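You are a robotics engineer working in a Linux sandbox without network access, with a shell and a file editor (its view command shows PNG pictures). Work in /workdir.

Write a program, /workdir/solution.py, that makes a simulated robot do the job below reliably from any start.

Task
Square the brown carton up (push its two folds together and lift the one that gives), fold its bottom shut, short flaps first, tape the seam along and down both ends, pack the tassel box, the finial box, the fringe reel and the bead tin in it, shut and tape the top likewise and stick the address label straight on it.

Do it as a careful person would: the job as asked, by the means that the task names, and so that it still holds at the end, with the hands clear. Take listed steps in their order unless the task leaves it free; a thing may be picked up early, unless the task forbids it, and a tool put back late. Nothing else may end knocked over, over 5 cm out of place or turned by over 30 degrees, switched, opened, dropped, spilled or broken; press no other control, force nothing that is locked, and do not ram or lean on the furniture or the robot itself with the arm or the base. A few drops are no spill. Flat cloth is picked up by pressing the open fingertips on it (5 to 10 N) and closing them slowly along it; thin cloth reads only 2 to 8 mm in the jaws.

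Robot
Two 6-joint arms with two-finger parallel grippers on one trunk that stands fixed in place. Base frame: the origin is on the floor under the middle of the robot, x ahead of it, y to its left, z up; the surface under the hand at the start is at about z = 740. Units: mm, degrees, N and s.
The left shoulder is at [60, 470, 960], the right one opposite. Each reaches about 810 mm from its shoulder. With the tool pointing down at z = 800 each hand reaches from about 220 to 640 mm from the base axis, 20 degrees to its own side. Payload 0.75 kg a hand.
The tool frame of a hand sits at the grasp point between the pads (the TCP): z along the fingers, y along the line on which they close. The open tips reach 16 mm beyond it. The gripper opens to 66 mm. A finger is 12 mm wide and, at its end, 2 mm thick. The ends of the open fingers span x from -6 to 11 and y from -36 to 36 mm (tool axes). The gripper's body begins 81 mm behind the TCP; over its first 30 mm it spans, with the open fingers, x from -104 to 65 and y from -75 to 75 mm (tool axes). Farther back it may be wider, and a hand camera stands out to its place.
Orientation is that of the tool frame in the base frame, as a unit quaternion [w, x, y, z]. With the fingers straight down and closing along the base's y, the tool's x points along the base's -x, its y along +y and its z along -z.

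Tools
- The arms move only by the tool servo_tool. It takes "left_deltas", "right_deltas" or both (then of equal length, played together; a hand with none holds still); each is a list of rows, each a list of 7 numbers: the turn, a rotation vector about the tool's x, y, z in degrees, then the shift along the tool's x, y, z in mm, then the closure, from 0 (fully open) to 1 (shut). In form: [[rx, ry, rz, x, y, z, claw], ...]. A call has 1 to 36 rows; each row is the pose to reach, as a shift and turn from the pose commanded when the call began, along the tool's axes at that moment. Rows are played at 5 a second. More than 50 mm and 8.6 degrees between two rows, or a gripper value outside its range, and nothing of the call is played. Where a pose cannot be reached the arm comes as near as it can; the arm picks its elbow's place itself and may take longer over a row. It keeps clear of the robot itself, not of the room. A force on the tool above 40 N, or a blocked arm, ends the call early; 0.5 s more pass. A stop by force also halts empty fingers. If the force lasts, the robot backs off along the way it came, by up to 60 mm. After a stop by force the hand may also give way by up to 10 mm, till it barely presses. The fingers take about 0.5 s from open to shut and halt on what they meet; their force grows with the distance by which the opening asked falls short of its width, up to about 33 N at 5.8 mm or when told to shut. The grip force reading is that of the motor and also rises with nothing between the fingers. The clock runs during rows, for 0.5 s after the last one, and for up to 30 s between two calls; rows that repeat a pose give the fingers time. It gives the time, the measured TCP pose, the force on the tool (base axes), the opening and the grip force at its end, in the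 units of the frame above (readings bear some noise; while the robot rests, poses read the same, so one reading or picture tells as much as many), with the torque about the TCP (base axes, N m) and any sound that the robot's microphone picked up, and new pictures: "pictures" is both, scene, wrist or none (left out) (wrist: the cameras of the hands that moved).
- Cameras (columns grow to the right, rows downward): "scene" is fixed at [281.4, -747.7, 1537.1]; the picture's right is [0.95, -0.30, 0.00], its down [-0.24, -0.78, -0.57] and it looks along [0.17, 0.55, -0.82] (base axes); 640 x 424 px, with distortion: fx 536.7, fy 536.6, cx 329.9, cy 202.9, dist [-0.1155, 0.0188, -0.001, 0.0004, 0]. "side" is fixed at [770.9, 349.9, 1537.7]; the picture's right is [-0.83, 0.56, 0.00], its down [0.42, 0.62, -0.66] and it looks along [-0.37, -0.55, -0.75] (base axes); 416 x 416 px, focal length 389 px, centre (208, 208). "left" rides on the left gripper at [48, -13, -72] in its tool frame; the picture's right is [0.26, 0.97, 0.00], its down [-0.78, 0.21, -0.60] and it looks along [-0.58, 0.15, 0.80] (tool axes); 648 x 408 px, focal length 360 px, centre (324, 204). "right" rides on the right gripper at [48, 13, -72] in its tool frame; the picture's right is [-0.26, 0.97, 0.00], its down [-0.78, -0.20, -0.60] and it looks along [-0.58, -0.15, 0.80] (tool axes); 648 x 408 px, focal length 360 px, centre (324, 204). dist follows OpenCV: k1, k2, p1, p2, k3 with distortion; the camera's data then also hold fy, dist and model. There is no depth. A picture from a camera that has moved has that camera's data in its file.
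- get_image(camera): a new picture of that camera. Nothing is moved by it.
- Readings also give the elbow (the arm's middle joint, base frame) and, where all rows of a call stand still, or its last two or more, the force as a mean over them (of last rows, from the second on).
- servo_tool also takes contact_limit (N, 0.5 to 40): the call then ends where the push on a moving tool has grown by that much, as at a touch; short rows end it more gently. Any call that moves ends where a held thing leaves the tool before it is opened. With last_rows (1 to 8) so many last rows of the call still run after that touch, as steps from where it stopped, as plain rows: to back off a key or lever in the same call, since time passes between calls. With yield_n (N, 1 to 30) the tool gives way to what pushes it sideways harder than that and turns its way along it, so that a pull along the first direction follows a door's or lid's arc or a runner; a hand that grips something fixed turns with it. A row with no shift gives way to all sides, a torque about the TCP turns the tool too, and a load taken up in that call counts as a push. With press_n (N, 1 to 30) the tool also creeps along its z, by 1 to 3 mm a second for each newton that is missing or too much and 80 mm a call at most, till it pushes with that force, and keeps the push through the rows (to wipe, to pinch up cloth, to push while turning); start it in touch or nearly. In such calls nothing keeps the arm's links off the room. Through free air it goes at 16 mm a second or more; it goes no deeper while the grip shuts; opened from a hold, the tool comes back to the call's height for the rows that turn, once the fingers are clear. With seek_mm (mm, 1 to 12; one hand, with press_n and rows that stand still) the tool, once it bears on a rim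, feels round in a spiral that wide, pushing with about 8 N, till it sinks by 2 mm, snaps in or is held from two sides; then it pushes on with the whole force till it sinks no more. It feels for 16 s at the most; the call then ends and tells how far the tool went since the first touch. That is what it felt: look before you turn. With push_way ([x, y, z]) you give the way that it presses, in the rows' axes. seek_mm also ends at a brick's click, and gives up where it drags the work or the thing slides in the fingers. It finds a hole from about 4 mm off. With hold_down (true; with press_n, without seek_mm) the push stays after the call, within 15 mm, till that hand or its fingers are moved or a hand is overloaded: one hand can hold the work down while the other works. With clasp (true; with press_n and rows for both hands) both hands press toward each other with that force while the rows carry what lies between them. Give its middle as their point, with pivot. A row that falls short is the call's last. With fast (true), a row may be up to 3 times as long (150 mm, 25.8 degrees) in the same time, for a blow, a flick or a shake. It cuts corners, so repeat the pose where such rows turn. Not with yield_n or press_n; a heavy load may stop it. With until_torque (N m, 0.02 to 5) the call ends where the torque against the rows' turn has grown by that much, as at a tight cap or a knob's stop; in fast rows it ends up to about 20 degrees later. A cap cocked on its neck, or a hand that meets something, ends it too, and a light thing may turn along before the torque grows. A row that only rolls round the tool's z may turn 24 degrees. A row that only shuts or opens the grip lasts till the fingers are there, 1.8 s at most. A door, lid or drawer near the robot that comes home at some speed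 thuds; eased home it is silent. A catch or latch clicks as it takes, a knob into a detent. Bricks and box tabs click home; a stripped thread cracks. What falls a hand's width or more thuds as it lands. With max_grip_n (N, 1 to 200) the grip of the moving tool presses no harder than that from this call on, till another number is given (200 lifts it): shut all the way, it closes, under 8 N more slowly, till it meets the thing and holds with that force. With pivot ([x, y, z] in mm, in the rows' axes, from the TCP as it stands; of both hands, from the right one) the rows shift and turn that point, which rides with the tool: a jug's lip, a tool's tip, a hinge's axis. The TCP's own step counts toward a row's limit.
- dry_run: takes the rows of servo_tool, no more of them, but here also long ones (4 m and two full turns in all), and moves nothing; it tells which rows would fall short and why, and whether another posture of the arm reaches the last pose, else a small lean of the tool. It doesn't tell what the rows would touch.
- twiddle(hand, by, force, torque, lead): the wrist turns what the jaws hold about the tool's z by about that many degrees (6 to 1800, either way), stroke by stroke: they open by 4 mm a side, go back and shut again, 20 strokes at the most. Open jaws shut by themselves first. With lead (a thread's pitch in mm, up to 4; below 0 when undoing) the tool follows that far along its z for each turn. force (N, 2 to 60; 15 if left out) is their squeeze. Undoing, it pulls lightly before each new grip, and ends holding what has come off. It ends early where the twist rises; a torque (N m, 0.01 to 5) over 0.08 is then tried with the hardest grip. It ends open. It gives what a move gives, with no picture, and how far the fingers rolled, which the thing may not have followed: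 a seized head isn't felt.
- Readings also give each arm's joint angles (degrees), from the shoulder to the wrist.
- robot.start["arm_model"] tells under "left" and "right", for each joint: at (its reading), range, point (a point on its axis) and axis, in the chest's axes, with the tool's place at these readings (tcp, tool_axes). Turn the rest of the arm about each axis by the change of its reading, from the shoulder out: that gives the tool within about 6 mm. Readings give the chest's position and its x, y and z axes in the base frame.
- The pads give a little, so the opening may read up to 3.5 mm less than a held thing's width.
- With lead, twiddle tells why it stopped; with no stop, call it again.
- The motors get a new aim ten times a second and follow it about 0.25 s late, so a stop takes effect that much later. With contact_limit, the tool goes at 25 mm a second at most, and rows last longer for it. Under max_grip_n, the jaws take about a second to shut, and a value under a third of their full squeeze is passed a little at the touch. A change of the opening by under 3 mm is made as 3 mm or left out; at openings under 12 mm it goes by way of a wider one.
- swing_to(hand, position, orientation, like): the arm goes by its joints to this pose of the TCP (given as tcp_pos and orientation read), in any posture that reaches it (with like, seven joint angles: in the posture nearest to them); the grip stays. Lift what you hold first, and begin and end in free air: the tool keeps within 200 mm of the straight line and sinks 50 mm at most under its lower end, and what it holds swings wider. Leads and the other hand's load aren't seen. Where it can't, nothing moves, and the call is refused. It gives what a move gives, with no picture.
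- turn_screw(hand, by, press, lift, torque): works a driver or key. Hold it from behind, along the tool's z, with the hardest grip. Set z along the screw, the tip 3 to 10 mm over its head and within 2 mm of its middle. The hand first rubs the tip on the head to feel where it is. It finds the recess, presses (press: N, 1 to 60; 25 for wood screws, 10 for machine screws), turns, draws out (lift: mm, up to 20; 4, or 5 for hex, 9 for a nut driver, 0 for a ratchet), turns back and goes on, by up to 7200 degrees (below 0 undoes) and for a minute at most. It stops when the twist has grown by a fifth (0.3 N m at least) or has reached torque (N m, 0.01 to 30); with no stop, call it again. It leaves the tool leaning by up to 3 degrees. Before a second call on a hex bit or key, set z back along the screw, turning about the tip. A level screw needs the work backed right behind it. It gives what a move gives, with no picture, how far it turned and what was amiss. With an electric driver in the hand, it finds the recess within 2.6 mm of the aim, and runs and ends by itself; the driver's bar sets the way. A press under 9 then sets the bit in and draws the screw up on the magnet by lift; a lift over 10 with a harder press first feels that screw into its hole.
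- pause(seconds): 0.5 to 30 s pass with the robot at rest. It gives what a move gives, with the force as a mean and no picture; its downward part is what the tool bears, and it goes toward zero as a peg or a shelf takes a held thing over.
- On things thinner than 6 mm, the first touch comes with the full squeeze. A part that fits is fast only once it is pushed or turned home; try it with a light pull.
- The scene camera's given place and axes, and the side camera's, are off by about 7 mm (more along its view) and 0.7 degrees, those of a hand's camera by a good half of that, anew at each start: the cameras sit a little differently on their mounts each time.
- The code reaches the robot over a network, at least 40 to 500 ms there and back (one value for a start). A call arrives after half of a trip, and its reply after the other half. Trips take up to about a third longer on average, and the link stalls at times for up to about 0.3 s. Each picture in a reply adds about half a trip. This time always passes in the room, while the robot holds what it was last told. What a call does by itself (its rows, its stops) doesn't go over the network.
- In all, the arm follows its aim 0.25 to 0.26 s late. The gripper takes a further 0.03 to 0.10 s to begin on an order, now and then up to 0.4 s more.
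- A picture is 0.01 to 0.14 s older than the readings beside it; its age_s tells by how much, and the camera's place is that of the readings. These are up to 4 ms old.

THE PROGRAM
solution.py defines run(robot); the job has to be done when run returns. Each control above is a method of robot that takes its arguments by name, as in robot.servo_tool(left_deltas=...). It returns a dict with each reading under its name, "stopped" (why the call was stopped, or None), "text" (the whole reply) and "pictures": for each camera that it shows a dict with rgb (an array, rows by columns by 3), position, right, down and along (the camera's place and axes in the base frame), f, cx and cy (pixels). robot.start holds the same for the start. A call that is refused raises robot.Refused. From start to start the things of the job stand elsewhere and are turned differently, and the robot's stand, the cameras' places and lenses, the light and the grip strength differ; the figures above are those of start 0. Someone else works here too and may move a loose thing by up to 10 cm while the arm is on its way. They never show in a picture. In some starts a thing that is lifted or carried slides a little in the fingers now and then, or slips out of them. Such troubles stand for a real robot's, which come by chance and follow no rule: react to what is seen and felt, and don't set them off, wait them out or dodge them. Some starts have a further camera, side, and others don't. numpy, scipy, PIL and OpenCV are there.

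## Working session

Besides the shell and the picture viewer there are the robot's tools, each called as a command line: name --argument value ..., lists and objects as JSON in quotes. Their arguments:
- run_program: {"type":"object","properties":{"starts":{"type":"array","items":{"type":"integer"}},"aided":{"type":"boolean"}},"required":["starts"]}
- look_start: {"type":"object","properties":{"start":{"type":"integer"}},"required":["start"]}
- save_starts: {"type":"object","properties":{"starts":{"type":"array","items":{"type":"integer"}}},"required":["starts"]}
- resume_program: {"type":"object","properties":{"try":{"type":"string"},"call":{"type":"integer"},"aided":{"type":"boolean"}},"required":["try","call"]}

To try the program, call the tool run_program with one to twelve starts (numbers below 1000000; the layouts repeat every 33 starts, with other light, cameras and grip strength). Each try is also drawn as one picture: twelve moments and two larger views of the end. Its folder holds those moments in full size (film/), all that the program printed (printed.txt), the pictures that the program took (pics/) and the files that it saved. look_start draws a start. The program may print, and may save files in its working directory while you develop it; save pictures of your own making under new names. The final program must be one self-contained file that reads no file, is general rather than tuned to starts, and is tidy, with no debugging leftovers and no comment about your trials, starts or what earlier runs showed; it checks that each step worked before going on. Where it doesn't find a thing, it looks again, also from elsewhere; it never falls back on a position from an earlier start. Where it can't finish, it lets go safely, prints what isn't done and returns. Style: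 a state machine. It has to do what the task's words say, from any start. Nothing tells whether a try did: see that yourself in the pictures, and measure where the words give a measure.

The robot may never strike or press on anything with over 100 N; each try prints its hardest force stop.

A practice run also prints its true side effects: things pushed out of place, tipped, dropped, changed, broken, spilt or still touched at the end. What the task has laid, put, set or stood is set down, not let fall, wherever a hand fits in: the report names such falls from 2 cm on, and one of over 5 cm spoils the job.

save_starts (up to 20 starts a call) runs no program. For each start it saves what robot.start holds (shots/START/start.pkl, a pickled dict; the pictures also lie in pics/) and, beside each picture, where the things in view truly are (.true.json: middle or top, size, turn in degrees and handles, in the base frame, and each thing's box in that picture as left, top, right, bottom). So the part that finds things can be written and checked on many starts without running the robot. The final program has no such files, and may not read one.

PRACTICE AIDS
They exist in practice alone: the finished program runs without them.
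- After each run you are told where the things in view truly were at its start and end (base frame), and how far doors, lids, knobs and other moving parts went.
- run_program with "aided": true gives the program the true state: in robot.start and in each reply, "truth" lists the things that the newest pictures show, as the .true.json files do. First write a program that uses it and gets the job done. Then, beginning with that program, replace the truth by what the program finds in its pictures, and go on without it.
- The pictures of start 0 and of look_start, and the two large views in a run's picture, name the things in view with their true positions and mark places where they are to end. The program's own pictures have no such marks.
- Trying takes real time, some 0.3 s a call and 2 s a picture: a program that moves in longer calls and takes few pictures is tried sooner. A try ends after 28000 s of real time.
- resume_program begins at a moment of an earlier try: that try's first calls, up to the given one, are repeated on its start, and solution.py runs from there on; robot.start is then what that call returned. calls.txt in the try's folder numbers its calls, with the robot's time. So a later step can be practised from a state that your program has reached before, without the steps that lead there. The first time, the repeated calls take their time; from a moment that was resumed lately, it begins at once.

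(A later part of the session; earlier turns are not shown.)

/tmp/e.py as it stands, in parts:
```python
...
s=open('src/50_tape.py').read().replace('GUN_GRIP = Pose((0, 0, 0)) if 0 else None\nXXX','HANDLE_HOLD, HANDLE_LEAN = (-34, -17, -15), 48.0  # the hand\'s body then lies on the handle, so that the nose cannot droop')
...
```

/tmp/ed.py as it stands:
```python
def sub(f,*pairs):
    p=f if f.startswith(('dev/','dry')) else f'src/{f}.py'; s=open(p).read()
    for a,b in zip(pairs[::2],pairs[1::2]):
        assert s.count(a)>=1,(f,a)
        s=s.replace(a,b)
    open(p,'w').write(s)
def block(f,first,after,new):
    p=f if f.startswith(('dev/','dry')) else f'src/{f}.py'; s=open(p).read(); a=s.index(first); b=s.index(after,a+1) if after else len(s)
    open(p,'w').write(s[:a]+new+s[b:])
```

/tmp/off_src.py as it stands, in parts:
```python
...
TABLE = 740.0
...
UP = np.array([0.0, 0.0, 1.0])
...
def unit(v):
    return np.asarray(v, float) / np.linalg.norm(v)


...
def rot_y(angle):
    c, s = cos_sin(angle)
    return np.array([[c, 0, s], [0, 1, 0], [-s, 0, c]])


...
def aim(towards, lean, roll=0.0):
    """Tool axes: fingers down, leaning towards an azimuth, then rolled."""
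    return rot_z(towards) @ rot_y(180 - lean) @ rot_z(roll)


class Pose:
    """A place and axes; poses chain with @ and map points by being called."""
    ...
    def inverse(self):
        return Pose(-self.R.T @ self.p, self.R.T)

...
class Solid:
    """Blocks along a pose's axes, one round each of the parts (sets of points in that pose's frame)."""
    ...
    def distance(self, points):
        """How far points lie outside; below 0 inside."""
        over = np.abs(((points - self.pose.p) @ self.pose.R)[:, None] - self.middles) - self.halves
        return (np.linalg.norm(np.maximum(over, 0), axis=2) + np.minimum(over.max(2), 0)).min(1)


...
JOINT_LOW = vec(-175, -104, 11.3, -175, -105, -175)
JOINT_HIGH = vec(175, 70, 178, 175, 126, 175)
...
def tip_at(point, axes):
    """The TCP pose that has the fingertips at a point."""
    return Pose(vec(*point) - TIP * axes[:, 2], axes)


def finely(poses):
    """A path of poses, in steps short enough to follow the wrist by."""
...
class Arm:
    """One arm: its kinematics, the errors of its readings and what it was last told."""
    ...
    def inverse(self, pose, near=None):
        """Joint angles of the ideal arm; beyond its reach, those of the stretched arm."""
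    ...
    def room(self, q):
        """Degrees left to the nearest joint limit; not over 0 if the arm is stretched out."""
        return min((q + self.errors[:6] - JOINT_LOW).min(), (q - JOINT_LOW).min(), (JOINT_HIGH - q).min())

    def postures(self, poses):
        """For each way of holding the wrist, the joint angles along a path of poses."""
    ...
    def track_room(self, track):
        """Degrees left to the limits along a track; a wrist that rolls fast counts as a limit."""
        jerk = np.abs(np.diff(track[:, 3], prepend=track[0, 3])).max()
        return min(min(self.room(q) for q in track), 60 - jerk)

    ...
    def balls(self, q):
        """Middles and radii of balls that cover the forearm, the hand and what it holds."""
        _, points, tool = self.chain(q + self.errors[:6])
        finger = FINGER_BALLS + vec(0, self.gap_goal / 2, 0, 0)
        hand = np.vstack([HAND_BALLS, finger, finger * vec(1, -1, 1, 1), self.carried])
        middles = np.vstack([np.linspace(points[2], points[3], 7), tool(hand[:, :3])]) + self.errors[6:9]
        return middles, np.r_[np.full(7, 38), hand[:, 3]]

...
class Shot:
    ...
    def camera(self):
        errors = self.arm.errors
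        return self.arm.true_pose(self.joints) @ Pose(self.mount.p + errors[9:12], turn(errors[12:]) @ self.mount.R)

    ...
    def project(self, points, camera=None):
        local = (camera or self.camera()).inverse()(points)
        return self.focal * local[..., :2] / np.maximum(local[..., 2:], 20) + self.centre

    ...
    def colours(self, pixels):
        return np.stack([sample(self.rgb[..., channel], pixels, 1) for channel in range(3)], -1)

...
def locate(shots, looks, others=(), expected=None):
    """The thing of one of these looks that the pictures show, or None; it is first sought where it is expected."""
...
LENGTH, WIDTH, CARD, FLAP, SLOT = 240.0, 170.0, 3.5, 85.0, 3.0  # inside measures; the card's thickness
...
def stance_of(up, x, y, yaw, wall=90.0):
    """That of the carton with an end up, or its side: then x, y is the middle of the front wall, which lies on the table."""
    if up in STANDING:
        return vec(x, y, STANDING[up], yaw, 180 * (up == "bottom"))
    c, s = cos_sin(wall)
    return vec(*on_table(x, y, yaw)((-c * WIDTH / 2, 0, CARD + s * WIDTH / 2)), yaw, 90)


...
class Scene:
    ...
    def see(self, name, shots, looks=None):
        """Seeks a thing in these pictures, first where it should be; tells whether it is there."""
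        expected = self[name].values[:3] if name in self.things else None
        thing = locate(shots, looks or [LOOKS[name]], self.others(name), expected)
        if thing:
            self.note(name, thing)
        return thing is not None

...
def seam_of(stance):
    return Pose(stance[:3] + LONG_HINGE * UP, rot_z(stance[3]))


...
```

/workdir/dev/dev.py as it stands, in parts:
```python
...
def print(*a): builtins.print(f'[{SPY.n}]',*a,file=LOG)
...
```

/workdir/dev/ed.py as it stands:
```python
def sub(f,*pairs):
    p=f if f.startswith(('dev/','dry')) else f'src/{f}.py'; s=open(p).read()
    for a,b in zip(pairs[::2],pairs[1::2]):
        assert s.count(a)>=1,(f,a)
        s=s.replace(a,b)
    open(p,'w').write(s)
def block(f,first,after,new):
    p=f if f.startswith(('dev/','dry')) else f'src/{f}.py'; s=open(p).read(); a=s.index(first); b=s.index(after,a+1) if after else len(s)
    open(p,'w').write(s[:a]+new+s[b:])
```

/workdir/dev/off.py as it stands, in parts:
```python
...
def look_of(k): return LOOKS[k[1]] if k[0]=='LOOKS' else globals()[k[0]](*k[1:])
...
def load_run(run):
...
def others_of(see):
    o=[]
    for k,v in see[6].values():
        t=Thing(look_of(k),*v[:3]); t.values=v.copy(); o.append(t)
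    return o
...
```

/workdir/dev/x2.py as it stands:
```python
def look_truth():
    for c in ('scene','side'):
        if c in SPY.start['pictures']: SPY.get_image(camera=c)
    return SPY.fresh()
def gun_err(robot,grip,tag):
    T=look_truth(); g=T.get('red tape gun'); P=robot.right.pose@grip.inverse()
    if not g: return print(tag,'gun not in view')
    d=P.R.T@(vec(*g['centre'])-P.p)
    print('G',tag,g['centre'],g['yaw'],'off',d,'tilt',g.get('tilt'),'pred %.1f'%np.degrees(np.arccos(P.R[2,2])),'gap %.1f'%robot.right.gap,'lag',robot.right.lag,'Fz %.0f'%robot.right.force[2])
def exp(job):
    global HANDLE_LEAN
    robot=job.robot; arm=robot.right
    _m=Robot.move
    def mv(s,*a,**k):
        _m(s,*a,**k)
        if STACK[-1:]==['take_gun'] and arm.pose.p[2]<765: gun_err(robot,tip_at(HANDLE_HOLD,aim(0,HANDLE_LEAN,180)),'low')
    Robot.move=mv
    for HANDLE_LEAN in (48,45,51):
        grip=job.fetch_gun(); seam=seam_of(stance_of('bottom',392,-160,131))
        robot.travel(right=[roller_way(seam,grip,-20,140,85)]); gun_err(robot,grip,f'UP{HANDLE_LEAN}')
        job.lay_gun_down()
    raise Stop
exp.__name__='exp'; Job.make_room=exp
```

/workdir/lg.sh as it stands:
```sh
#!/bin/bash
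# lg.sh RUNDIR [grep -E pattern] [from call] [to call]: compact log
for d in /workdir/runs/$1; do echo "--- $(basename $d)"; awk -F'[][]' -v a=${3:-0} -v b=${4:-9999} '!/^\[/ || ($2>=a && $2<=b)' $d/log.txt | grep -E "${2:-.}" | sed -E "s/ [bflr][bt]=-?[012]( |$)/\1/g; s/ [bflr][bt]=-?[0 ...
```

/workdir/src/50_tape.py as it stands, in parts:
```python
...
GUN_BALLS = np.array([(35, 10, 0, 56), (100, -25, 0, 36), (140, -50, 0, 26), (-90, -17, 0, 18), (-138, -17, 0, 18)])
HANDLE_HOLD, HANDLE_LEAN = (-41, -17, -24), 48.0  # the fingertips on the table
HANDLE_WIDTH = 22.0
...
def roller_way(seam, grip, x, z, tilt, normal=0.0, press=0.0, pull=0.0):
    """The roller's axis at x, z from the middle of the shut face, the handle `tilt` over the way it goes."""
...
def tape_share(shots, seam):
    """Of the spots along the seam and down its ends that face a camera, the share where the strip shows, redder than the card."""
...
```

run_program --starts '[2,19,20,21]' --aided true

```text
start 2: the program ran to its end; ended at 166 s after 80 calls; force stops 0; side effects: none; picture: runs/069_start2/film.png
truly, at the start (base frame, mm): tassel box middle [284.0, 7.0, 755.0], turned 96.0 degrees; brown carton inside top [460.0, -179.0, 828.0], turned -100.0 degrees; finial box middle [383.0, 15.0, 757.0], turned -130.0 degrees; fringe reel middle [376.0, 284.0, 759.0], turned -137.0 degrees; bead tin middle [343.0, 122.0, 757.0], turned 140.0 degrees; address label middle [510.0, 83.0, 815.0], turned -111.0 degrees; label feeder middle [534.0, 74.0, 777.0], turned -111.0 degrees; brown carton left bottom flap middle [422.0, -137.0, 749.0], turned to 0.0 degrees (shut 90.0, open 0.0); brown carton front bottom flap middle [412.0, -171.0, 742.0], turned to 0.0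 degrees (shut 90.0, open 0.0); brown carton back bottom flap middle [382.0, -338.0, 752.0], turned to 0.0 degrees (shut 90.0, open 0.0); brown carton left wall middle [510.0, -152.0, 749.0], turned to 2.0 degrees (shut 90.0, open 0.0); brown carton right bottom flap middle [380.0, -373.0, 745.0], turned to -0.0 degrees (shut 90.0, open 0.0); brown carton back wall middle [475.0, -354.0, 752.0], turned to 178.0 degrees (shut 90.0, open 0.0); brown carton right wall middle [468.0, -389.0, 745.0], turned to 2.0 degrees (shut 90.0, open 0.0); brown carton left top flap middle [599.0, -168.0, 749.0], turned to 0.0 degrees (shut 90.0, open 0.0); brown carton front top flap middle [596.0, -203.0, 742.0], turned to 0.0 degrees (shut 90.0, open 0.0)
truly, at the end (base frame, mm): tassel box middle [284.0, 7.0, 755.0], turned 96.0 degrees; brown carton inside top [460.0, -179.0, 828.0], turned -100.0 degrees; finial box middle [383.0, 15.0, 757.0], turned -130.0 degrees; fringe reel middle [376.0, 284.0, 759.0], turned -137.0 degrees; bead tin middle [343.0, 122.0, 757.0], turned 140.0 degrees; address label middle [510.0, 83.0, 815.0], turned -111.0 degrees; red tape gun middle [500.0, -566.0, 769.0], turned -19.0 degrees; brown carton right wall middle [468.0, -389.0, 745.0], turned to 2.0 degrees (shut 90.0, open 0.0); brown carton right top flap middle [557.0, -404.0, 745.0], turned to -0.0 degrees (shut 90.0, open 0.0); label feeder middle [534.0, 74.0, 777.0], turned -111.0 degrees; brown carton right bottom flap middle [380.0, -373.0, 745.0], turned to -0.0 degrees (shut 90.0, open 0.0); brown carton back wall middle [475.0, -354.0, 752.0], turned to 178.0 degrees (shut 90.0, open 0.0); brown carton back top flap middle [567.0, -370.0, 752.0], turned to 0.0 degrees (shut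 90.0, open 0.0); brown carton back bottom flap middle [382.0, -338.0, 752.0], turned to 0.0 degrees (shut 90.0, open 0.0); brown carton front top flap middle [596.0, -203.0, 742.0], turned to 0.0 degrees (shut 90.0, open 0.0); brown carton front bottom flap middle [412.0, -171.0, 742.0], turned to 0.0 degrees (shut 90.0, open 0.0)
truly, parts that move: brown carton left bottom flap turns from 90 (shut) to 0 (open) degrees: 0 at the start, 0 to 0 on the way, 0 at the end; brown carton front bottom flap turns from 90 (shut) to 0 (open) degrees: 0 at the start, 0 to 0 on the way, 0 at the end; brown carton back bottom flap turns from 90 (shut) to 0 (open) degrees: 0 at the start, 0 to 0 on the way, 0 at the end; brown carton left wall turns from 90 (shut) to 0 (open) degrees: 2 at the start, 2 to 2 on the way, 2 at the end; brown carton right bottom flap turns from 90 (shut) to 0 (open) degrees: -0 at the start, -0 to -0 on the way, -0 at the end; brown carton back wall turns from 90 (shut) to 0 (open) degrees: 178 at the start, 178 to 178 on the way, 178 at the end; brown carton right wall turns from 90 (shut) to 0 (open) degrees: 2 at the start, 2 to 2 on the way, 2 at the end; brown carton left top flap turns from 90 (shut) to 0 (open) degrees: 0 at the start, 0 to 0 on the way, 0 at the end

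start 19: the program ran to its end; ended at 380 s after 272 calls; force stops 7, the hardest at 59 N; side effects: none; picture: runs/069_start19/film.png
truly, at the start (base frame, mm): brown carton middle [414.0, -144.0, 742.0], turned -70.0 degrees; tassel box middle [308.0, 151.0, 755.0], turned 73.0 degrees; brown carton inside top [373.0, -159.0, 828.0], turned -70.0 degrees; finial box middle [297.0, 273.0, 757.0], turned 95.0 degrees; fringe reel middle [405.0, 111.0, 759.0], turned 97.0 degrees; bead tin middle [456.0, 207.0, 757.0], turned -106.0 degrees; address label middle [568.0, 132.0, 815.0], turned -107.0 degrees; brown carton left bottom flap middle [318.0, -141.0, 749.0], turned to 0.0 degrees (shut 90.0, open 0.0); brown carton front bottom flap middle [326.0, -176.0, 742.0], turned to 0.0 degrees (shut 90.0, open 0.0); brown carton left wall middle [402.0, -111.0, 749.0], turned to 2.0 degrees (shut 90.0, open 0.0); label feeder middle [593.0, 124.0, 777.0], turned -107.0 degrees; brown carton left top flap middle [487.0, -80.0, 749.0], turned to 0.0 degrees (shut 90.0, open 0.0); brown carton back bottom flap middle [384.0, -335.0, 752.0], turned to 0.0 degrees (shut 90.0, open 0.0); brown carton back wall middle [473.0, -303.0, 752.0], turned to 178.0 degrees (shut 90.0, open 0.0); brown carton front top flap middle [503.0, -111.0, 742.0], turned to 0.0 degrees (shut 90.0, open 0.0); brown carton back top flap middle [561.0, -271.0, 752.0], turned to 0.0 degrees (shut 90.0, open 0.0)
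truly, at the end (base frame, mm): brown carton middle [414.0, -144.0, 742.0], turned -70.0 degrees; tassel box middle [308.0, 151.0, 755.0], turned 73.0 degrees; brown carton inside top [373.0, -159.0, 828.0], turned -70.0 degrees; finial box middle [297.0, 273.0, 757.0], turned 95.0 degrees; fringe reel middle [405.0, 111.0, 759.0], turned 97.0 degrees; bead tin middle [456.0, 207.0, 757.0], turned -106.0 degrees; address label middle [568.0, 132.0, 815.0], turned -107.0 degrees; brown carton back bottom flap middle [384.0, -335.0, 752.0], turned to 0.0 degrees (shut 90.0, open 0.0); red tape gun middle [438.0, -529.0, 769.0], turned 5.0 degrees; brown carton back wall middle [473.0, -303.0, 752.0], turned to 178.0 degrees (shut 90.0, open 0.0); brown carton front bottom flap middle [326.0, -176.0, 742.0], turned to 0.0 degrees (shut 90.0, open 0.0); brown carton left bottom flap middle [318.0, -141.0, 749.0], turned to 0.0 degrees (shut 90.0, open 0.0); brown carton back top flap middle [561.0, -271.0, 752.0], turned to 0.0 degrees (shut 90.0, open 0.0); brown carton left wall middle [402.0, -111.0, 749.0], turned to 2.0 degrees (shut 90.0, open 0.0); brown carton front top flap middle [503.0, -111.0, 742.0], turned to 0.0 degrees (shut 90.0, open 0.0); label feeder middle [593.0, 124.0, 777.0], turned -107.0 degrees
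truly, parts that move: brown carton left bottom flap turns from 90 (shut) to 0 (open) degrees: 0 at the start, 0 to 0 on the way, 0 at the end; brown carton front bottom flap turns from 90 (shut) to 0 (open) degrees: 0 at the start, 0 to 0 on the way, 0 at the end; brown carton left wall turns from 90 (shut) to 0 (open) degrees: 2 at the start, 2 to 2 on the way, 2 at the end; brown carton left top flap turns from 90 (shut) to 0 (open) degrees: 0 at the start, 0 to 0 on the way, 0 at the end; brown carton back bottom flap turns from 90 (shut) to 0 (open) degrees: 0 at the start, 0 to 0 on the way, 0 at the end; brown carton back wall turns from 90 (shut) to 0 (open) degrees: 178 at the start, 178 to 178 on the way, 178 at the end; brown carton front top flap turns from 90 (shut) to 0 (open) degrees: 0 at the start, 0 to 0 on the way, 0 at the end; brown carton back top flap turns from 90 (shut) to 0 (open) degrees: 0 at the start, 0 to 0 on the way, 0 at the end

start 20: the program ran to its end; ended at 929 s after 580 calls; force stops 7, the hardest at 42 N; side effects: order gun is still touched; picture: runs/069_start20/film.png
truly, at the start (base frame, mm): brown carton middle [394.0, -109.0, 742.0], turned -94.0 degrees; tassel box middle [310.0, 131.0, 755.0], turned 99.0 degrees; brown carton inside top [349.0, -106.0, 828.0], turned -94.0 degrees; finial box middle [355.0, 305.0, 757.0], turned 37.0 degrees; fringe reel middle [401.0, 105.0, 759.0], turned -123.0 degrees; bead tin middle [222.0, 140.0, 757.0], turned 107.0 degrees; address label middle [522.0, 163.0, 815.0], turned -76.0 degrees; brown carton left bottom flap middle [306.0, -68.0, 749.0], turned to 0.0 degrees (shut 90.0, open 0.0); brown carton front bottom flap middle [300.0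, -103.0, 742.0], turned to 0.0 degrees (shut 90.0, open 0.0); brown carton left wall middle [396.0, -74.0, 749.0], turned to 2.0 degrees (shut 90.0, open 0.0); brown carton left top flap middle [485.0, -79.0, 749.0], turned to 0.0 degrees (shut 90.0, open 0.0); brown carton front top flap middle [487.0, -114.0, 742.0], turned to 0.0 degrees (shut 90.0, open 0.0); brown carton back bottom flap middle [289.0, -272.0, 752.0], turned to 0.0 degrees (shut 90.0, open 0.0); brown carton back wall middle [383.0, -278.0, 752.0], turned to 178.0 degrees (shut 90.0, open 0.0); brown carton right bottom flap middle [291.0, -308.0, 745.0], turned to -0.0 degrees (shut 90.0, open 0.0); brown carton right wall middle [381.0, -313.0, 745.0], turned to 2.0 degrees (shut 90.0, open 0.0)
truly, at the end (base frame, mm): brown carton middle [394.0, -109.0, 742.0], turned -94.0 degrees; tassel box middle [310.0, 131.0, 755.0], turned 99.0 degrees; brown carton inside top [349.0, -106.0, 828.0], turned -94.0 degrees; finial box middle [355.0, 305.0, 757.0], turned 37.0 degrees; fringe reel middle [401.0, 105.0, 759.0], turned -123.0 degrees; bead tin middle [222.0, 140.0, 757.0], turned 107.0 degrees; address label middle [522.0, 163.0, 815.0], turned -76.0 degrees; red tape gun middle [408.0, -499.0, 770.0], turned 27.0 degrees; brown carton right wall middle [381.0, -313.0, 745.0], turned to 2.0 degrees (shut 90.0, open 0.0); brown carton right bottom flap middle [291.0, -308.0, 745.0], turned to -0.0 degrees (shut 90.0, open 0.0); brown carton right top flap middle [471.0, -319.0, 745.0], turned to -0.0 degrees (shut 90.0, open 0.0); brown carton back wall middle [383.0, -278.0, 752.0], turned to 178.0 degrees (shut 90.0, open 0.0); brown carton back bottom flap middle [289.0, -272.0,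 752.0], turned to 0.0 degrees (shut 90.0, open 0.0); brown carton back top flap middle [477.0, -284.0, 752.0], turned to 0.0 degrees (shut 90.0, open 0.0); brown carton front bottom flap middle [300.0, -103.0, 742.0], turned to 0.0 degrees (shut 90.0, open 0.0); brown carton front top flap middle [487.0, -114.0, 742.0], turned to 0.0 degrees (shut 90.0, open 0.0)
truly, parts that move: brown carton left bottom flap turns from 90 (shut) to 0 (open) degrees: 0 at the start, 0 to 0 on the way, 0 at the end; brown carton front bottom flap turns from 90 (shut) to 0 (open) degrees: 0 at the start, 0 to 0 on the way, 0 at the end; brown carton left wall turns from 90 (shut) to 0 (open) degrees: 2 at the start, 2 to 2 on the way, 2 at the end; brown carton left top flap turns from 90 (shut) to 0 (open) degrees: 0 at the start, 0 to 0 on the way, 0 at the end; brown carton front top flap turns from 90 (shut) to 0 (open) degrees: 0 at the start, 0 to 0 on the way, 0 at the end; brown carton back bottom flap turns from 90 (shut) to 0 (open) degrees: 0 at the start, 0 to 0 on the way, 0 at the end; brown carton back wall turns from 90 (shut) to 0 (open) degrees: 178 at the start, 178 to 178 on the way, 178 at the end; brown carton right bottom flap turns from 90 (shut) to 0 (open) degrees: -0 at the start, -0 to -0 on the way, -0 at the end

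start 21: the program ran to its end; ended at 595 s after 369 calls; force stops 4, the hardest at 40 N; side effects: none; picture: runs/069_start21/film.png
truly, at the start (base frame, mm): brown carton middle [438.0, -93.0, 742.0], turned -85.0 degrees; tassel box middle [400.0, 104.0, 755.0], turned -61.0 degrees; brown carton inside top [394.0, -97.0, 828.0], turned -85.0 degrees; finial box middle [382.0, 303.0, 757.0], turned -83.0 degrees; fringe reel middle [528.0, 102.0, 759.0], turned -174.0 degrees; bead tin middle [487.0, 220.0, 757.0], turned 124.0 degrees; address label middle [598.0, 219.0, 815.0], turned -76.0 degrees; brown carton left bottom flap middle [345.0, -66.0, 749.0], turned to 0.0 degrees (shut 90.0, open 0.0); brown carton front bottom flap middle [345.0, -102.0, 742.0], turned to 0.0 degrees (shut 90.0, open 0.0); brown carton left wall middle [435.0, -58.0, 749.0], turned to 2.0 degrees (shut 90.0, open 0.0); brown carton back bottom flap middle [361.0, -271.0, 752.0], turned to 0.0 degrees (shut 90.0, open 0.0); brown carton back wall middle [454.0, -262.0, 752.0], turned to 178.0 degrees (shut 90.0, open 0.0); brown carton left top flap middle [524.0, -50.0, 749.0], turned to 0.0 degrees (shut 90.0, open 0.0); brown carton front top flap middle [532.0, -84.0, 742.0], turned to 0.0 degrees (shut 90.0, open 0.0); brown carton back top flap middle [548.0, -253.0, 752.0], turned to 0.0 degrees (shut 90.0, open 0.0); label feeder middle [624.0, 225.0, 777.0], turned -76.0 degrees
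truly, at the end (base frame, mm): brown carton middle [438.0, -93.0, 742.0], turned -85.0 degrees; tassel box middle [400.0, 104.0, 755.0], turned -61.0 degrees; brown carton inside top [394.0, -97.0, 828.0], turned -85.0 degrees; finial box middle [382.0, 303.0, 757.0], turned -83.0 degrees; fringe reel middle [528.0, 102.0, 759.0], turned -174.0 degrees; bead tin middle [487.0, 220.0, 757.0], turned 124.0 degrees; address label middle [598.0, 219.0, 815.0], turned -76.0 degrees; red tape gun middle [543.0, -457.0, 769.0], turned 15.0 degrees; brown carton right wall middle [457.0, -297.0, 745.0], turned to 2.0 degrees (shut 90.0, open 0.0); brown carton right top flap middle [547.0, -289.0, 745.0], turned to -0.0 degrees (shut 90.0, open 0.0); brown carton back wall middle [454.0, -262.0, 752.0], turned to 178.0 degrees (shut 90.0, open 0.0); brown carton back top flap middle [548.0, -253.0, 752.0], turned to 0.0 degrees (shut 90.0, open 0.0); brown carton back bottom flap middle [361.0, -271.0, 752.0], turned to 0.0 degrees (shut 90.0, open 0.0); label feeder middle [624.0, 225.0, 777.0], turned -76.0 degrees; leaflet middle [840.0, -231.0, 873.0], turned -88.0 degrees
truly, parts that move: brown carton left bottom flap turns from 90 (shut) to 0 (open) degrees: 0 at the start, 0 to 0 on the way, 0 at the end; brown carton front bottom flap turns from 90 (shut) to 0 (open) degrees: 0 at the start, 0 to 0 on the way, 0 at the end; brown carton left wall turns from 90 (shut) to 0 (open) degrees: 2 at the start, 2 to 2 on the way, 2 at the end; brown carton back bottom flap turns from 90 (shut) to 0 (open) degrees: 0 at the start, 0 to 0 on the way, 0 at the end; brown carton back wall turns from 90 (shut) to 0 (open) degrees: 178 at the start, 178 to 178 on the way,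 178 at the end; brown carton left top flap turns from 90 (shut) to 0 (open) degrees: 0 at the start, 0 to 0 on the way, 0 at the end; brown carton front top flap turns from 90 (shut) to 0 (open) degrees: 0 at the start, 0 to 0 on the way, 0 at the end; brown carton back top flap turns from 90 (shut) to 0 (open) degrees: 0 at the start, 0 to 0 on the way, 0 at the end
```

```bash
cd /workdir; for s in 2 19 20 21; do W=140 ./lg.sh 069_start$s 'G |stopped|Not done|exp:' | head -16; done
```

```text
--- 069_start2
30 G low 503.0 -564.0 770.0 -19.0 off -3.5 5.2 4.8 tilt 2 pred 0.5 gap 66.0 lag -2.3 -1.1 -3.4 Fz 10
33 G low 504.0 -565.0 770.0 -19.0 off -4.3 0.9 4.1 tilt 2 pred 0.2 gap 21.8 lag 1.2 1.2 0.2 Fz 11
37 G UP48 428.0 -197.0 1214.0 -79.0 off -0.5 -4.3 3. tilt 87 pred 89.8 gap 21.8 lag 0.3 2.9 -0.3 Fz -16
49 G low 503.0 -567.0 769.0 -20.0 off -1.9 1.9 3.9 tilt 0 pred 0.6 gap 65.7 lag -1.6 1.6 -3.5 Fz 9
52 G low 505.0 -565.0 769.0 -20.0 off -3.8 0.7 3. tilt 0 pred 0.4 gap 21.8 lag 3. 3.6 0.1 Fz 6
56 G UP45 430.0 -198.0 1206.0 -43.0 off 3.2 -4.9 0.8 tilt 90 pred 89.8 gap 21.8 lag 0.8 0.3 -4.5 Fz -15
68 G low 505.0 -571.0 769.0 -21.0 off -5.2 2.3 -4.4 tilt 1 pred 0.3 gap 66.0 lag 0.7 0.2 4.4 Fz 38
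71 G low 505.0 -571.0 769.0 -21.0 off -5. 1.2 -4.6 tilt 1 pred 0.3 gap 21.8 lag 1. 1. 0.2 Fz -2
75 G UP51 435.0 -192.0 1215.0 -59.0 off -1.4 -3.8 -6.7 tilt 89 pred 90.0 gap 21.8 lag 0.6 1.7 -0.4 Fz -17
--- 069_start19
28 ! take_gun stopped in row 5 right hand: the force on the tool passed its limit at 40 N the readings are from after the stop; 
28 exp: stopped in row 5 right hand: the force on the tool passed its limit at 40 N the readings are from after the stop; 
40 G low 436.0 -531.0 770.0 4.0 off -14.5 -4.8 -5.2 tilt 2 pred 0.9 gap 66.0 lag 1.1 -0.2 5.9 Fz 28
42 G low 436.0 -531.0 770.0 4.0 off -14.5 -4.8 -5.2 tilt 2 pred 0.9 gap 66.0 lag 1.1 -0.2 5.9 Fz 28
45 G low 436.0 -528.0 769.0 4.0 off -14. -2.6 -8.8 tilt 0 pred 0.3 gap 22.0 lag 0.6 0.6 2.8 Fz -4
47 G low 436.0 -528.0 769.0 4.0 off -14. -2.6 -8.8 tilt 0 pred 0.3 gap 22.0 lag 0.6 0.6 2.8 Fz -4
51 G UP48 435.0 -214.0 1210.0 -54.0 off 2.8 6.6 6.8 tilt 90 pred 89.9 gap 22.0 lag 3.5 -2.9 -2. Fz -18
63 G low 443.0 -532.0 769.0 2.0 off -13.9 -4.3 -7.1 tilt 0 pred 1.4 gap 66.0 lag 4.1 -0.9 6.3 Fz 24
65 G low 443.0 -532.0 769.0 2.0 off -13.9 -4.3 -7.1 tilt 0 pred 1.4 gap 66.0 lag 4.1 -0.9 6.3 Fz 24
68 G low 443.0 -530.0 769.0 1.0 off -8.9 -4.1 -4.8 tilt 0 pred 0.4 gap 22.0 lag -1.4 0.6 -1.4 Fz -4
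70 G low 443.0 -530.0 769.0 1.0 off -8.9 -4.1 -4.8 tilt 0 pred 0.4 gap 22.0 lag -1.4 0.6 -1.4 Fz -4
74 G UP45 430.0 -215.0 1206.0 -44.0 off 6.9 6.1 10.2 tilt 90 pred 89.6 gap 21.8 lag 1. -2.7 -2.2 Fz -13
84 ! take_gun stopped in row 5 right hand: the force on the tool passed its limit at 59 N the readings are from after the stop; 
84 exp: stopped in row 5 right hand: the force on the tool passed its limit at 59 N the readings are from after the stop; 
94 ! take_gun stopped in row 7 right hand: the force on the tool passed its limit at 40 N the readings are from after the stop; 
--- 069_start20
32 G low 406.0 -494.0 770.0 27.0 off -4.2 1.8 4.7 tilt 1 pred 0.5 gap 65.8 lag -1.3 -2.2 -3.3 Fz 12
35 G low 407.0 -497.0 770.0 28.0 off -5.5 1.8 4.4 tilt 2 pred 0.2 gap 21.7 lag 0.9 -4.3 -0.1 Fz 10
39 G UP48 430.0 -208.0 1211.0 -72.0 off 1.3 3.6 6.6 tilt 87 pred 89.9 gap 21.7 lag -0.5 1.3 -1.8 Fz -17
51 G low 404.0 -493.0 769.0 29.0 off -4.8 -1. 3.2 tilt 0 pred 0.7 gap 65.8 lag -1.8 0.5 -3. Fz 8
54 G low 406.0 -495.0 769.0 31.0 off -4.8 2. 3.3 tilt 0 pred 0.3 gap 21.7 lag 1.6 -4. -0.2 Fz 3
58 G UP45 432.0 -206.0 1212.0 -48.0 off 0.8 3.9 5.1 tilt 90 pred 89.7 gap 21.7 lag 0.2 1.9 -1.6 Fz -17
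68 ! take_gun stopped in row 8 right hand: the force on the tool passed its limit at 40 N the readings are from after the stop; 
68 exp: stopped in row 8 right hand: the force on the tool passed its limit at 40 N the readings are from after the stop; 
80 G low 403.0 -493.0 770.0 28.0 off -5.6 -0. 3.7 tilt 2 pred 0.4 gap 65.8 lag -0.5 0.3 -2.7 Fz 11
82 G low 403.0 -493.0 770.0 28.0 off -5.6 -0. 3.7 tilt 2 pred 0.4 gap 65.8 lag -0.5 0.3 -2.7 Fz 11
85 G low 403.0 -495.0 770.0 29.0 off -7.1 1.5 4.5 tilt 2 pred 0.3 gap 21.7 lag 1.6 -2.4 -0.8 Fz 6
87 G low 403.0 -495.0 770.0 29.0 off -7.1 1.5 4.5 tilt 2 pred 0.3 gap 21.7 lag 1.6 -2.4 -0.8 Fz 6
91 G UP48 430.0 -208.0 1214.0 -71.0 off 0. 4. 6.6 tilt 87 pred 89.9 gap 21.7 lag -0.3 0.9 -0.4 Fz -16
103 G low 403.0 -494.0 769.0 29.0 off -4.5 -0.9 2.8 tilt 0 pred 0.4 gap 65.8 lag -1.9 0.4 -2.8 Fz 10
105 G low 403.0 -494.0 769.0 29.0 off -4.5 -0.9 2.8 tilt 0 pred 0.4 gap 65.8 lag -1.9 0.4 -2.8 Fz 10
--- 069_start21
31 G low 539.0 -457.0 770.0 14.0 off 5.7 3.2 5.7 tilt 2 pred 0.7 gap 66.0 lag -2.7 -0.4 -4.1 Fz 12
34 G low 540.0 -461.0 770.0 14.0 off 5.3 2.4 5.4 tilt 2 pred 0.6 gap 21.8 lag -1.9 -2.7 0. Fz 25
38 G UP48 429.0 -198.0 1208.0 -59.0 off 2.7 -4.9 1. tilt 89 pred 89.6 gap 21.8 lag -0.2 0.1 -3.1 Fz -18
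50 G low 544.0 -456.0 769.0 15.0 off 6.5 5. 5.1 tilt 0 pred 0.8 gap 66.0 lag -2.4 -1.4 -4.7 Fz 10
53 G low 547.0 -457.0 769.0 16.0 off 6.4 2.1 4.5 tilt 0 pred 0.2 gap 21.8 lag 0.7 -0.1 0.1 Fz 5
57 G UP45 428.0 -197.0 1211.0 -38.0 off -0.2 -5.4 2.1 tilt 91 pred 89.9 gap 21.8 lag 0.3 2. -2.8 Fz -16
67 ! take_gun stopped in row 8 right hand: the force on the tool passed its limit at 40 N the readings are from after the stop; 
67 exp: stopped in row 8 right hand: the force on the tool passed its limit at 40 N the readings are from after the stop; 
79 G low 545.0 -458.0 770.0 14.0 off 5.6 1.7 5.6 tilt 2 pred 0.8 gap 66.0 lag -2.7 2.3 -4.2 Fz 10
81 G low 545.0 -458.0 770.0 14.0 off 5.6 1.7 5.6 tilt 2 pred 0.8 gap 66.0 lag -2.7 2.3 -4.2 Fz 10
84 G low 546.0 -459.0 770.0 14.0 off 6. 2.8 5.1 tilt 2 pred 0.7 gap 21.8 lag -2.1 0.4 0.4 Fz 21
86 G low 546.0 -459.0 770.0 14.0 off 6. 2.8 5.1 tilt 2 pred 0.7 gap 21.8 lag -2.1 0.4 0.4 Fz 21
90 G UP48 429.0 -199.0 1211.0 -62.0 off -0.6 -4.8 2.2 tilt 89 pred 89.7 gap 21.8 lag 1.1 -0.3 -3.4 Fz -17
102 G low 540.0 -458.0 769.0 15.0 off 8. 3.8 5.3 tilt 0 pred 0.8 gap 66.0 lag -3.7 -0.3 -4.8 Fz 9
104 G low 540.0 -458.0 769.0 15.0 off 8. 3.8 5.3 tilt 0 pred 0.8 gap 66.0 lag -3.7 -0.3 -4.8 Fz 9
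```

```bash
cd /workdir; python3 - <<'E'
exec(open('dev/ed.py').read())
sub('50_tape','''HANDLE_HOLD, HANDLE_LEAN = (-41, -17, -24), 48.0  # the fingertips on the table''','''HANDLE_HOLD, HANDLE_LEAN = (-41, -17, -27), 45.0''')
E
cat > /tmp/t.py <<'E'
exec(open('/workdir/dev/off.py').read())
grip=tip_at(HANDLE_HOLD,aim(0,HANDLE_LEAN,180)); a=Arm('right'); l=Arm('left')
wall,leg,top=135.5,-50,12
spec=[(-175,90,110),(-165,0,125),(-150,leg,132),(-wall,leg,132),(-wall,0,144),(-126,14,144),(-116,26,138),(-112,27,84),(-111,top,84),(0,top,80),(146,6,78),(146,-4,18),(wall,leg,28),(168,-20,45),(165,45,55),(90,110,70),(-20,140,85)]
plat=Solid(Pose(TABLE * UP), block((0, 0, 43), (372, 1400, 100))); leaf=Solid(Pose((610, -230, TABLE), rot_y(38)), block((100, 0, 150), (200, 500, 300)))
ih=grip.inverse(); a.carried=np.column_stack([ih(GUN_BALLS[:, :3]), GUN_BALLS[:, 3]]); a.gap_goal=0
for end in ('bottom','top'):
  for yaw in (122,127,132,137,142):
    row=[]
    for x,y in ((375,-135),(384,-150),(392,-160),(401,-170),(410,-180),(410,-150),(375,-175)):
        seam=seam_of(stance_of(end,x,y,yaw)); P=finely([roller_way(seam,grip,*s).pose for s in spec])
        t=max(a.postures(P),key=a.track_room); R=[a.room(q) for q in t]; i=np.argmin(R); q=t[i]; j=np.argmin(np.minimum(q-JOINT_LOW,JOINT_HIGH-q))
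        c=min((s.distance(a.balls(q)[0])-a.balls(q)[1]).min() for q in t[::2] for s in (plat,leaf))
        row.append(f'{a.track_room(t):3.0f}j{j+1}@{i:2d} c{c:3.0f}')
    print(end[:3],yaw,' | '.join(row))
E
python3 /tmp/t.py; grep -h "see carton" runs/068_start{0,5,9,18,20,11}/log.txt | grep "bt=90\|bb=90 fb=90" | sed -E 's/.*see carton \[([^]]*)\].*(bottom|top) .*(lw=[0-9]+).*/\2 \3 \1/' | awk '{print $1,$2,$6}' | sort | awk '{k=$1" "$2; a[k]=a[k]" "$3} END{for(k in a) print k,a[k]}' | cut -c1-150
```

```text
bot 122  -0j2@35 c 97 |   0j3@33 c107 |   0j3@34 c112 |   0j3@34 c105 |   0j3@35 c 98 |   0j3@33 c 98 |   0j3@34 c101
bot 127   0j3@34 c 92 |   0j3@35 c 99 |   0j3@35 c 97 |  10j2@35 c 90 |  15j2@35 c 83 |   0j3@35 c 83 |  12j2@35 c 92
bot 132   5j2@35 c 83 |  15j2@35 c 89 |  19j2@35 c 83 |  22j2@35 c 76 |  20j3@ 0 c 69 |  16j2@35 c 69 |  22j2@35 c 83
bot 137  20j2@35 c 75 |  19j3@ 0 c 76 |   9j3@ 0 c 70 |   0j3@ 0 c 63 |   0j3@ 0 c 56 |   0j3@ 0 c 56 |  26j2@ 9 c 75
bot 142   0j3@ 0 c 68 |   0j3@ 0 c 65 |   0j3@ 0 c 58 |   0j3@ 0 c 51 |   0j3@ 0 c 46 |   0j3@ 0 c 45 |   0j3@ 0 c 68
top 122  -7j2@35 c 38 |  -7j2@35 c 38 |  -7j2@35 c 38 |  -7j2@35 c 39 |  -7j2@35 c 39 |  -7j2@35 c 38 |  -7j2@35 c 39
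top 127  -7j2@35 c 38 |  -7j2@35 c 39 |   0j2@35 c 39 |   6j2@35 c 38 |  10j2@35 c 31 |  -7j2@35 c 31 |   7j2@35 c 39
top 132   3j2@35 c 39 |  10j2@35 c 38 |  13j2@35 c 31 |  16j2@35 c 24 |  18j2@35 c 17 |  10j2@35 c 17 |  16j2@35 c 39
top 137  14j2@35 c 32 |  18j2@35 c 25 |  17j2@ 9 c 19 |  14j2@ 9 c 11 |  11j2@ 9 c  4 |  12j2@ 9 c  4 |  21j2@ 9 c 32
top 142  14j2@ 9 c 20 |  10j2@ 9 c 13 |   6j2@ 9 c  7 |  -3j2@ 9 c -0 |  -4j2@ 9 c -7 |  -4j2@ 9 c -7 |  13j2@ 9 c 20
top lw=90  89.6 89.6 89.7 89.9 89.9 90.3
top lw=91  90.9 90.9 90.9 91.1 91.2 91.5 91.5 91.8 91.9 91.9
top lw=92  91.3 91.5 91.7 91.7 91.9 91.9 92.1 92.1 92.6 93. 93.
bottom lw=90  89. 89. 90.2 90.2 90.5
bottom lw=91  88.1 88.1 88.6 88.7 88.8
bottom lw=92  86.5 87.1 87.2 87.4 87.4 87.5 87.6 87.8 87.8 88. 88.1 88.1
top lw=88  88.1 88.3 88.3 88.3 88.4
```

```bash
cd /workdir && sed -i 's/^spec=.*/spec=[(-150,70,100),(-160,0,120),(-150,leg,130),(-wall,leg,130),(-wall,0,134),(-126,14,134),(-116,26,128),(-112,27,84),(-111,top,84),(0,top,80),(146,6,78),(146,-4,27),(wall,leg,30),(160,-20,45),(160,45,55),(90,110,70),(-20,140,85)]/; s/(122,127,132,137,142)/(122,126,130,134,138,142)/' /tmp/t.py && python3 /tmp/t.py
```

```text
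bot 122   0j3@31 c100 |   0j3@32 c110 |   0j3@32 c115 |   0j3@33 c108 |   0j3@33 c101 |   0j3@32 c101 |   0j3@33 c103
bot 126   0j3@32 c 95 |   0j3@33 c103 |  10j3@33 c103 |  17j2@33 c 96 |  21j2@33 c 89 |   0j3@33 c 89 |  19j2@33 c 95
bot 130   3j3@33 c 88 |  19j2@33 c 96 |  23j2@33 c 92 |  26j2@33 c 84 |  29j2@33 c 77 |  19j2@33 c 77 |  27j2@33 c 88
bot 134  22j2@33 c 82 |  27j2@33 c 87 |  30j2@33 c 81 |  32j2@ 6 c 74 |  29j2@ 6 c 67 |  28j2@33 c 67 |  33j2@33 c 82
bot 138  29j2@33 c 76 |  31j2@ 6 c 77 |  28j2@ 6 c 71 |  25j2@ 9 c 64 |  21j2@ 9 c 57 |  22j2@ 9 c 57 |  32j2@ 6 c 76
bot 142  27j2@ 9 c 70 |  23j2@ 9 c 68 |  20j2@ 9 c 62 |   5j3@ 9 c 55 |   0j3@ 4 c 47 |   0j3@ 4 c 47 |  26j2@ 9 c 70
top 122  -6j2@35 c 61 |  -4j2@34 c 62 |  -3j2@33 c 63 |   3j2@33 c 56 |   9j2@33 c 49 |  -4j2@34 c 49 |   7j2@33 c 63
top 126  -3j2@33 c 58 |   6j2@33 c 58 |  11j2@33 c 52 |  15j2@33 c 44 |  18j2@33 c 37 |   6j2@33 c 37 |  16j2@33 c 58
top 130  10j2@33 c 51 |  16j2@33 c 46 |  19j2@33 c 40 |  21j2@33 c 33 |  24j2@33 c 26 |  16j2@33 c 26 |  22j2@33 c 51
top 134  18j2@33 c 43 |  22j2@33 c 36 |  25j2@33 c 29 |  27j2@ 6 c 22 |  25j2@ 6 c 15 |  23j2@33 c 15 |  27j2@33 c 43
top 138  24j2@33 c 33 |  26j2@ 6 c 26 |  24j2@ 6 c 19 |  22j2@ 6 c 12 |  19j2@ 6 c  5 |  20j2@ 6 c  5 |  27j2@ 6 c 33
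top 142  23j2@ 6 c 24 |  20j2@ 6 c 17 |  18j2@ 6 c 10 |  15j2@ 6 c  3 |  12j2@ 6 c -4 |  12j2@ 6 c -4 |  22j2@ 6 c 24
```

```bash
cd /workdir && cat > dev/t4.py <<'E'
# t4.py RUN:call .. : rectified views of the seam with the votes
exec(open('/workdir/dev/off.py').read())
rows=[]
for a in sys.argv[1:]:
    run,n=a.split(':'); n=int(n); S,sees=load_run(run); see=[s for s in sees if s[1]==n and s[2]=='carton'][-1]; shots=[S[k] for k in see[3]]
    look=look_of(see[4][0]); t=locate(shots,[look],others_of(see),see[5][:3]); seam=seam_of(stance_of(look.up,*t.values[:4]))
    s=np.arange(-185,185.,.6)[None,:]+np.zeros((200,1)); y=np.linspace(60,-60,200)[:,None]+0*s; e=LENGTH/2+CARD
    P=seam(np.stack([np.clip(s,-e,e),y,CARD-np.maximum(np.abs(s)-e,0)],-1))
    rows.append(np.hstack([(sh.colours(sh.project(P))[...,::-1]*255).astype(np.uint8) for sh in shots]))
    print(a,tape_share(shots,seam),[round(float(unit(seam.inverse()(sh.camera().p)-(k*e,0,-25))[0]*k),2) for sh in shots for k in (-1,1)])
cv2.imwrite('/workdir/v/a.png',np.vstack(rows))
E
python3 dev/t4.py 068_start3:393 068_start19:211 068_start18:156 068_start18:314 068_start5:339
```

```text
068_start3:393 0.9310344827586207 [-0.71, 0.36, 0.21, -0.62]
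068_start19:211 0.9655172413793104 [-0.71, 0.36, 0.21, -0.62]
068_start18:156 1.0 [-0.74, 0.39, 0.25, -0.65]
068_start18:314 1.0 [-0.7, 0.35, 0.18, -0.6]
068_start5:339 1.0 [-0.71, 0.36, 0.19, -0.61]
```

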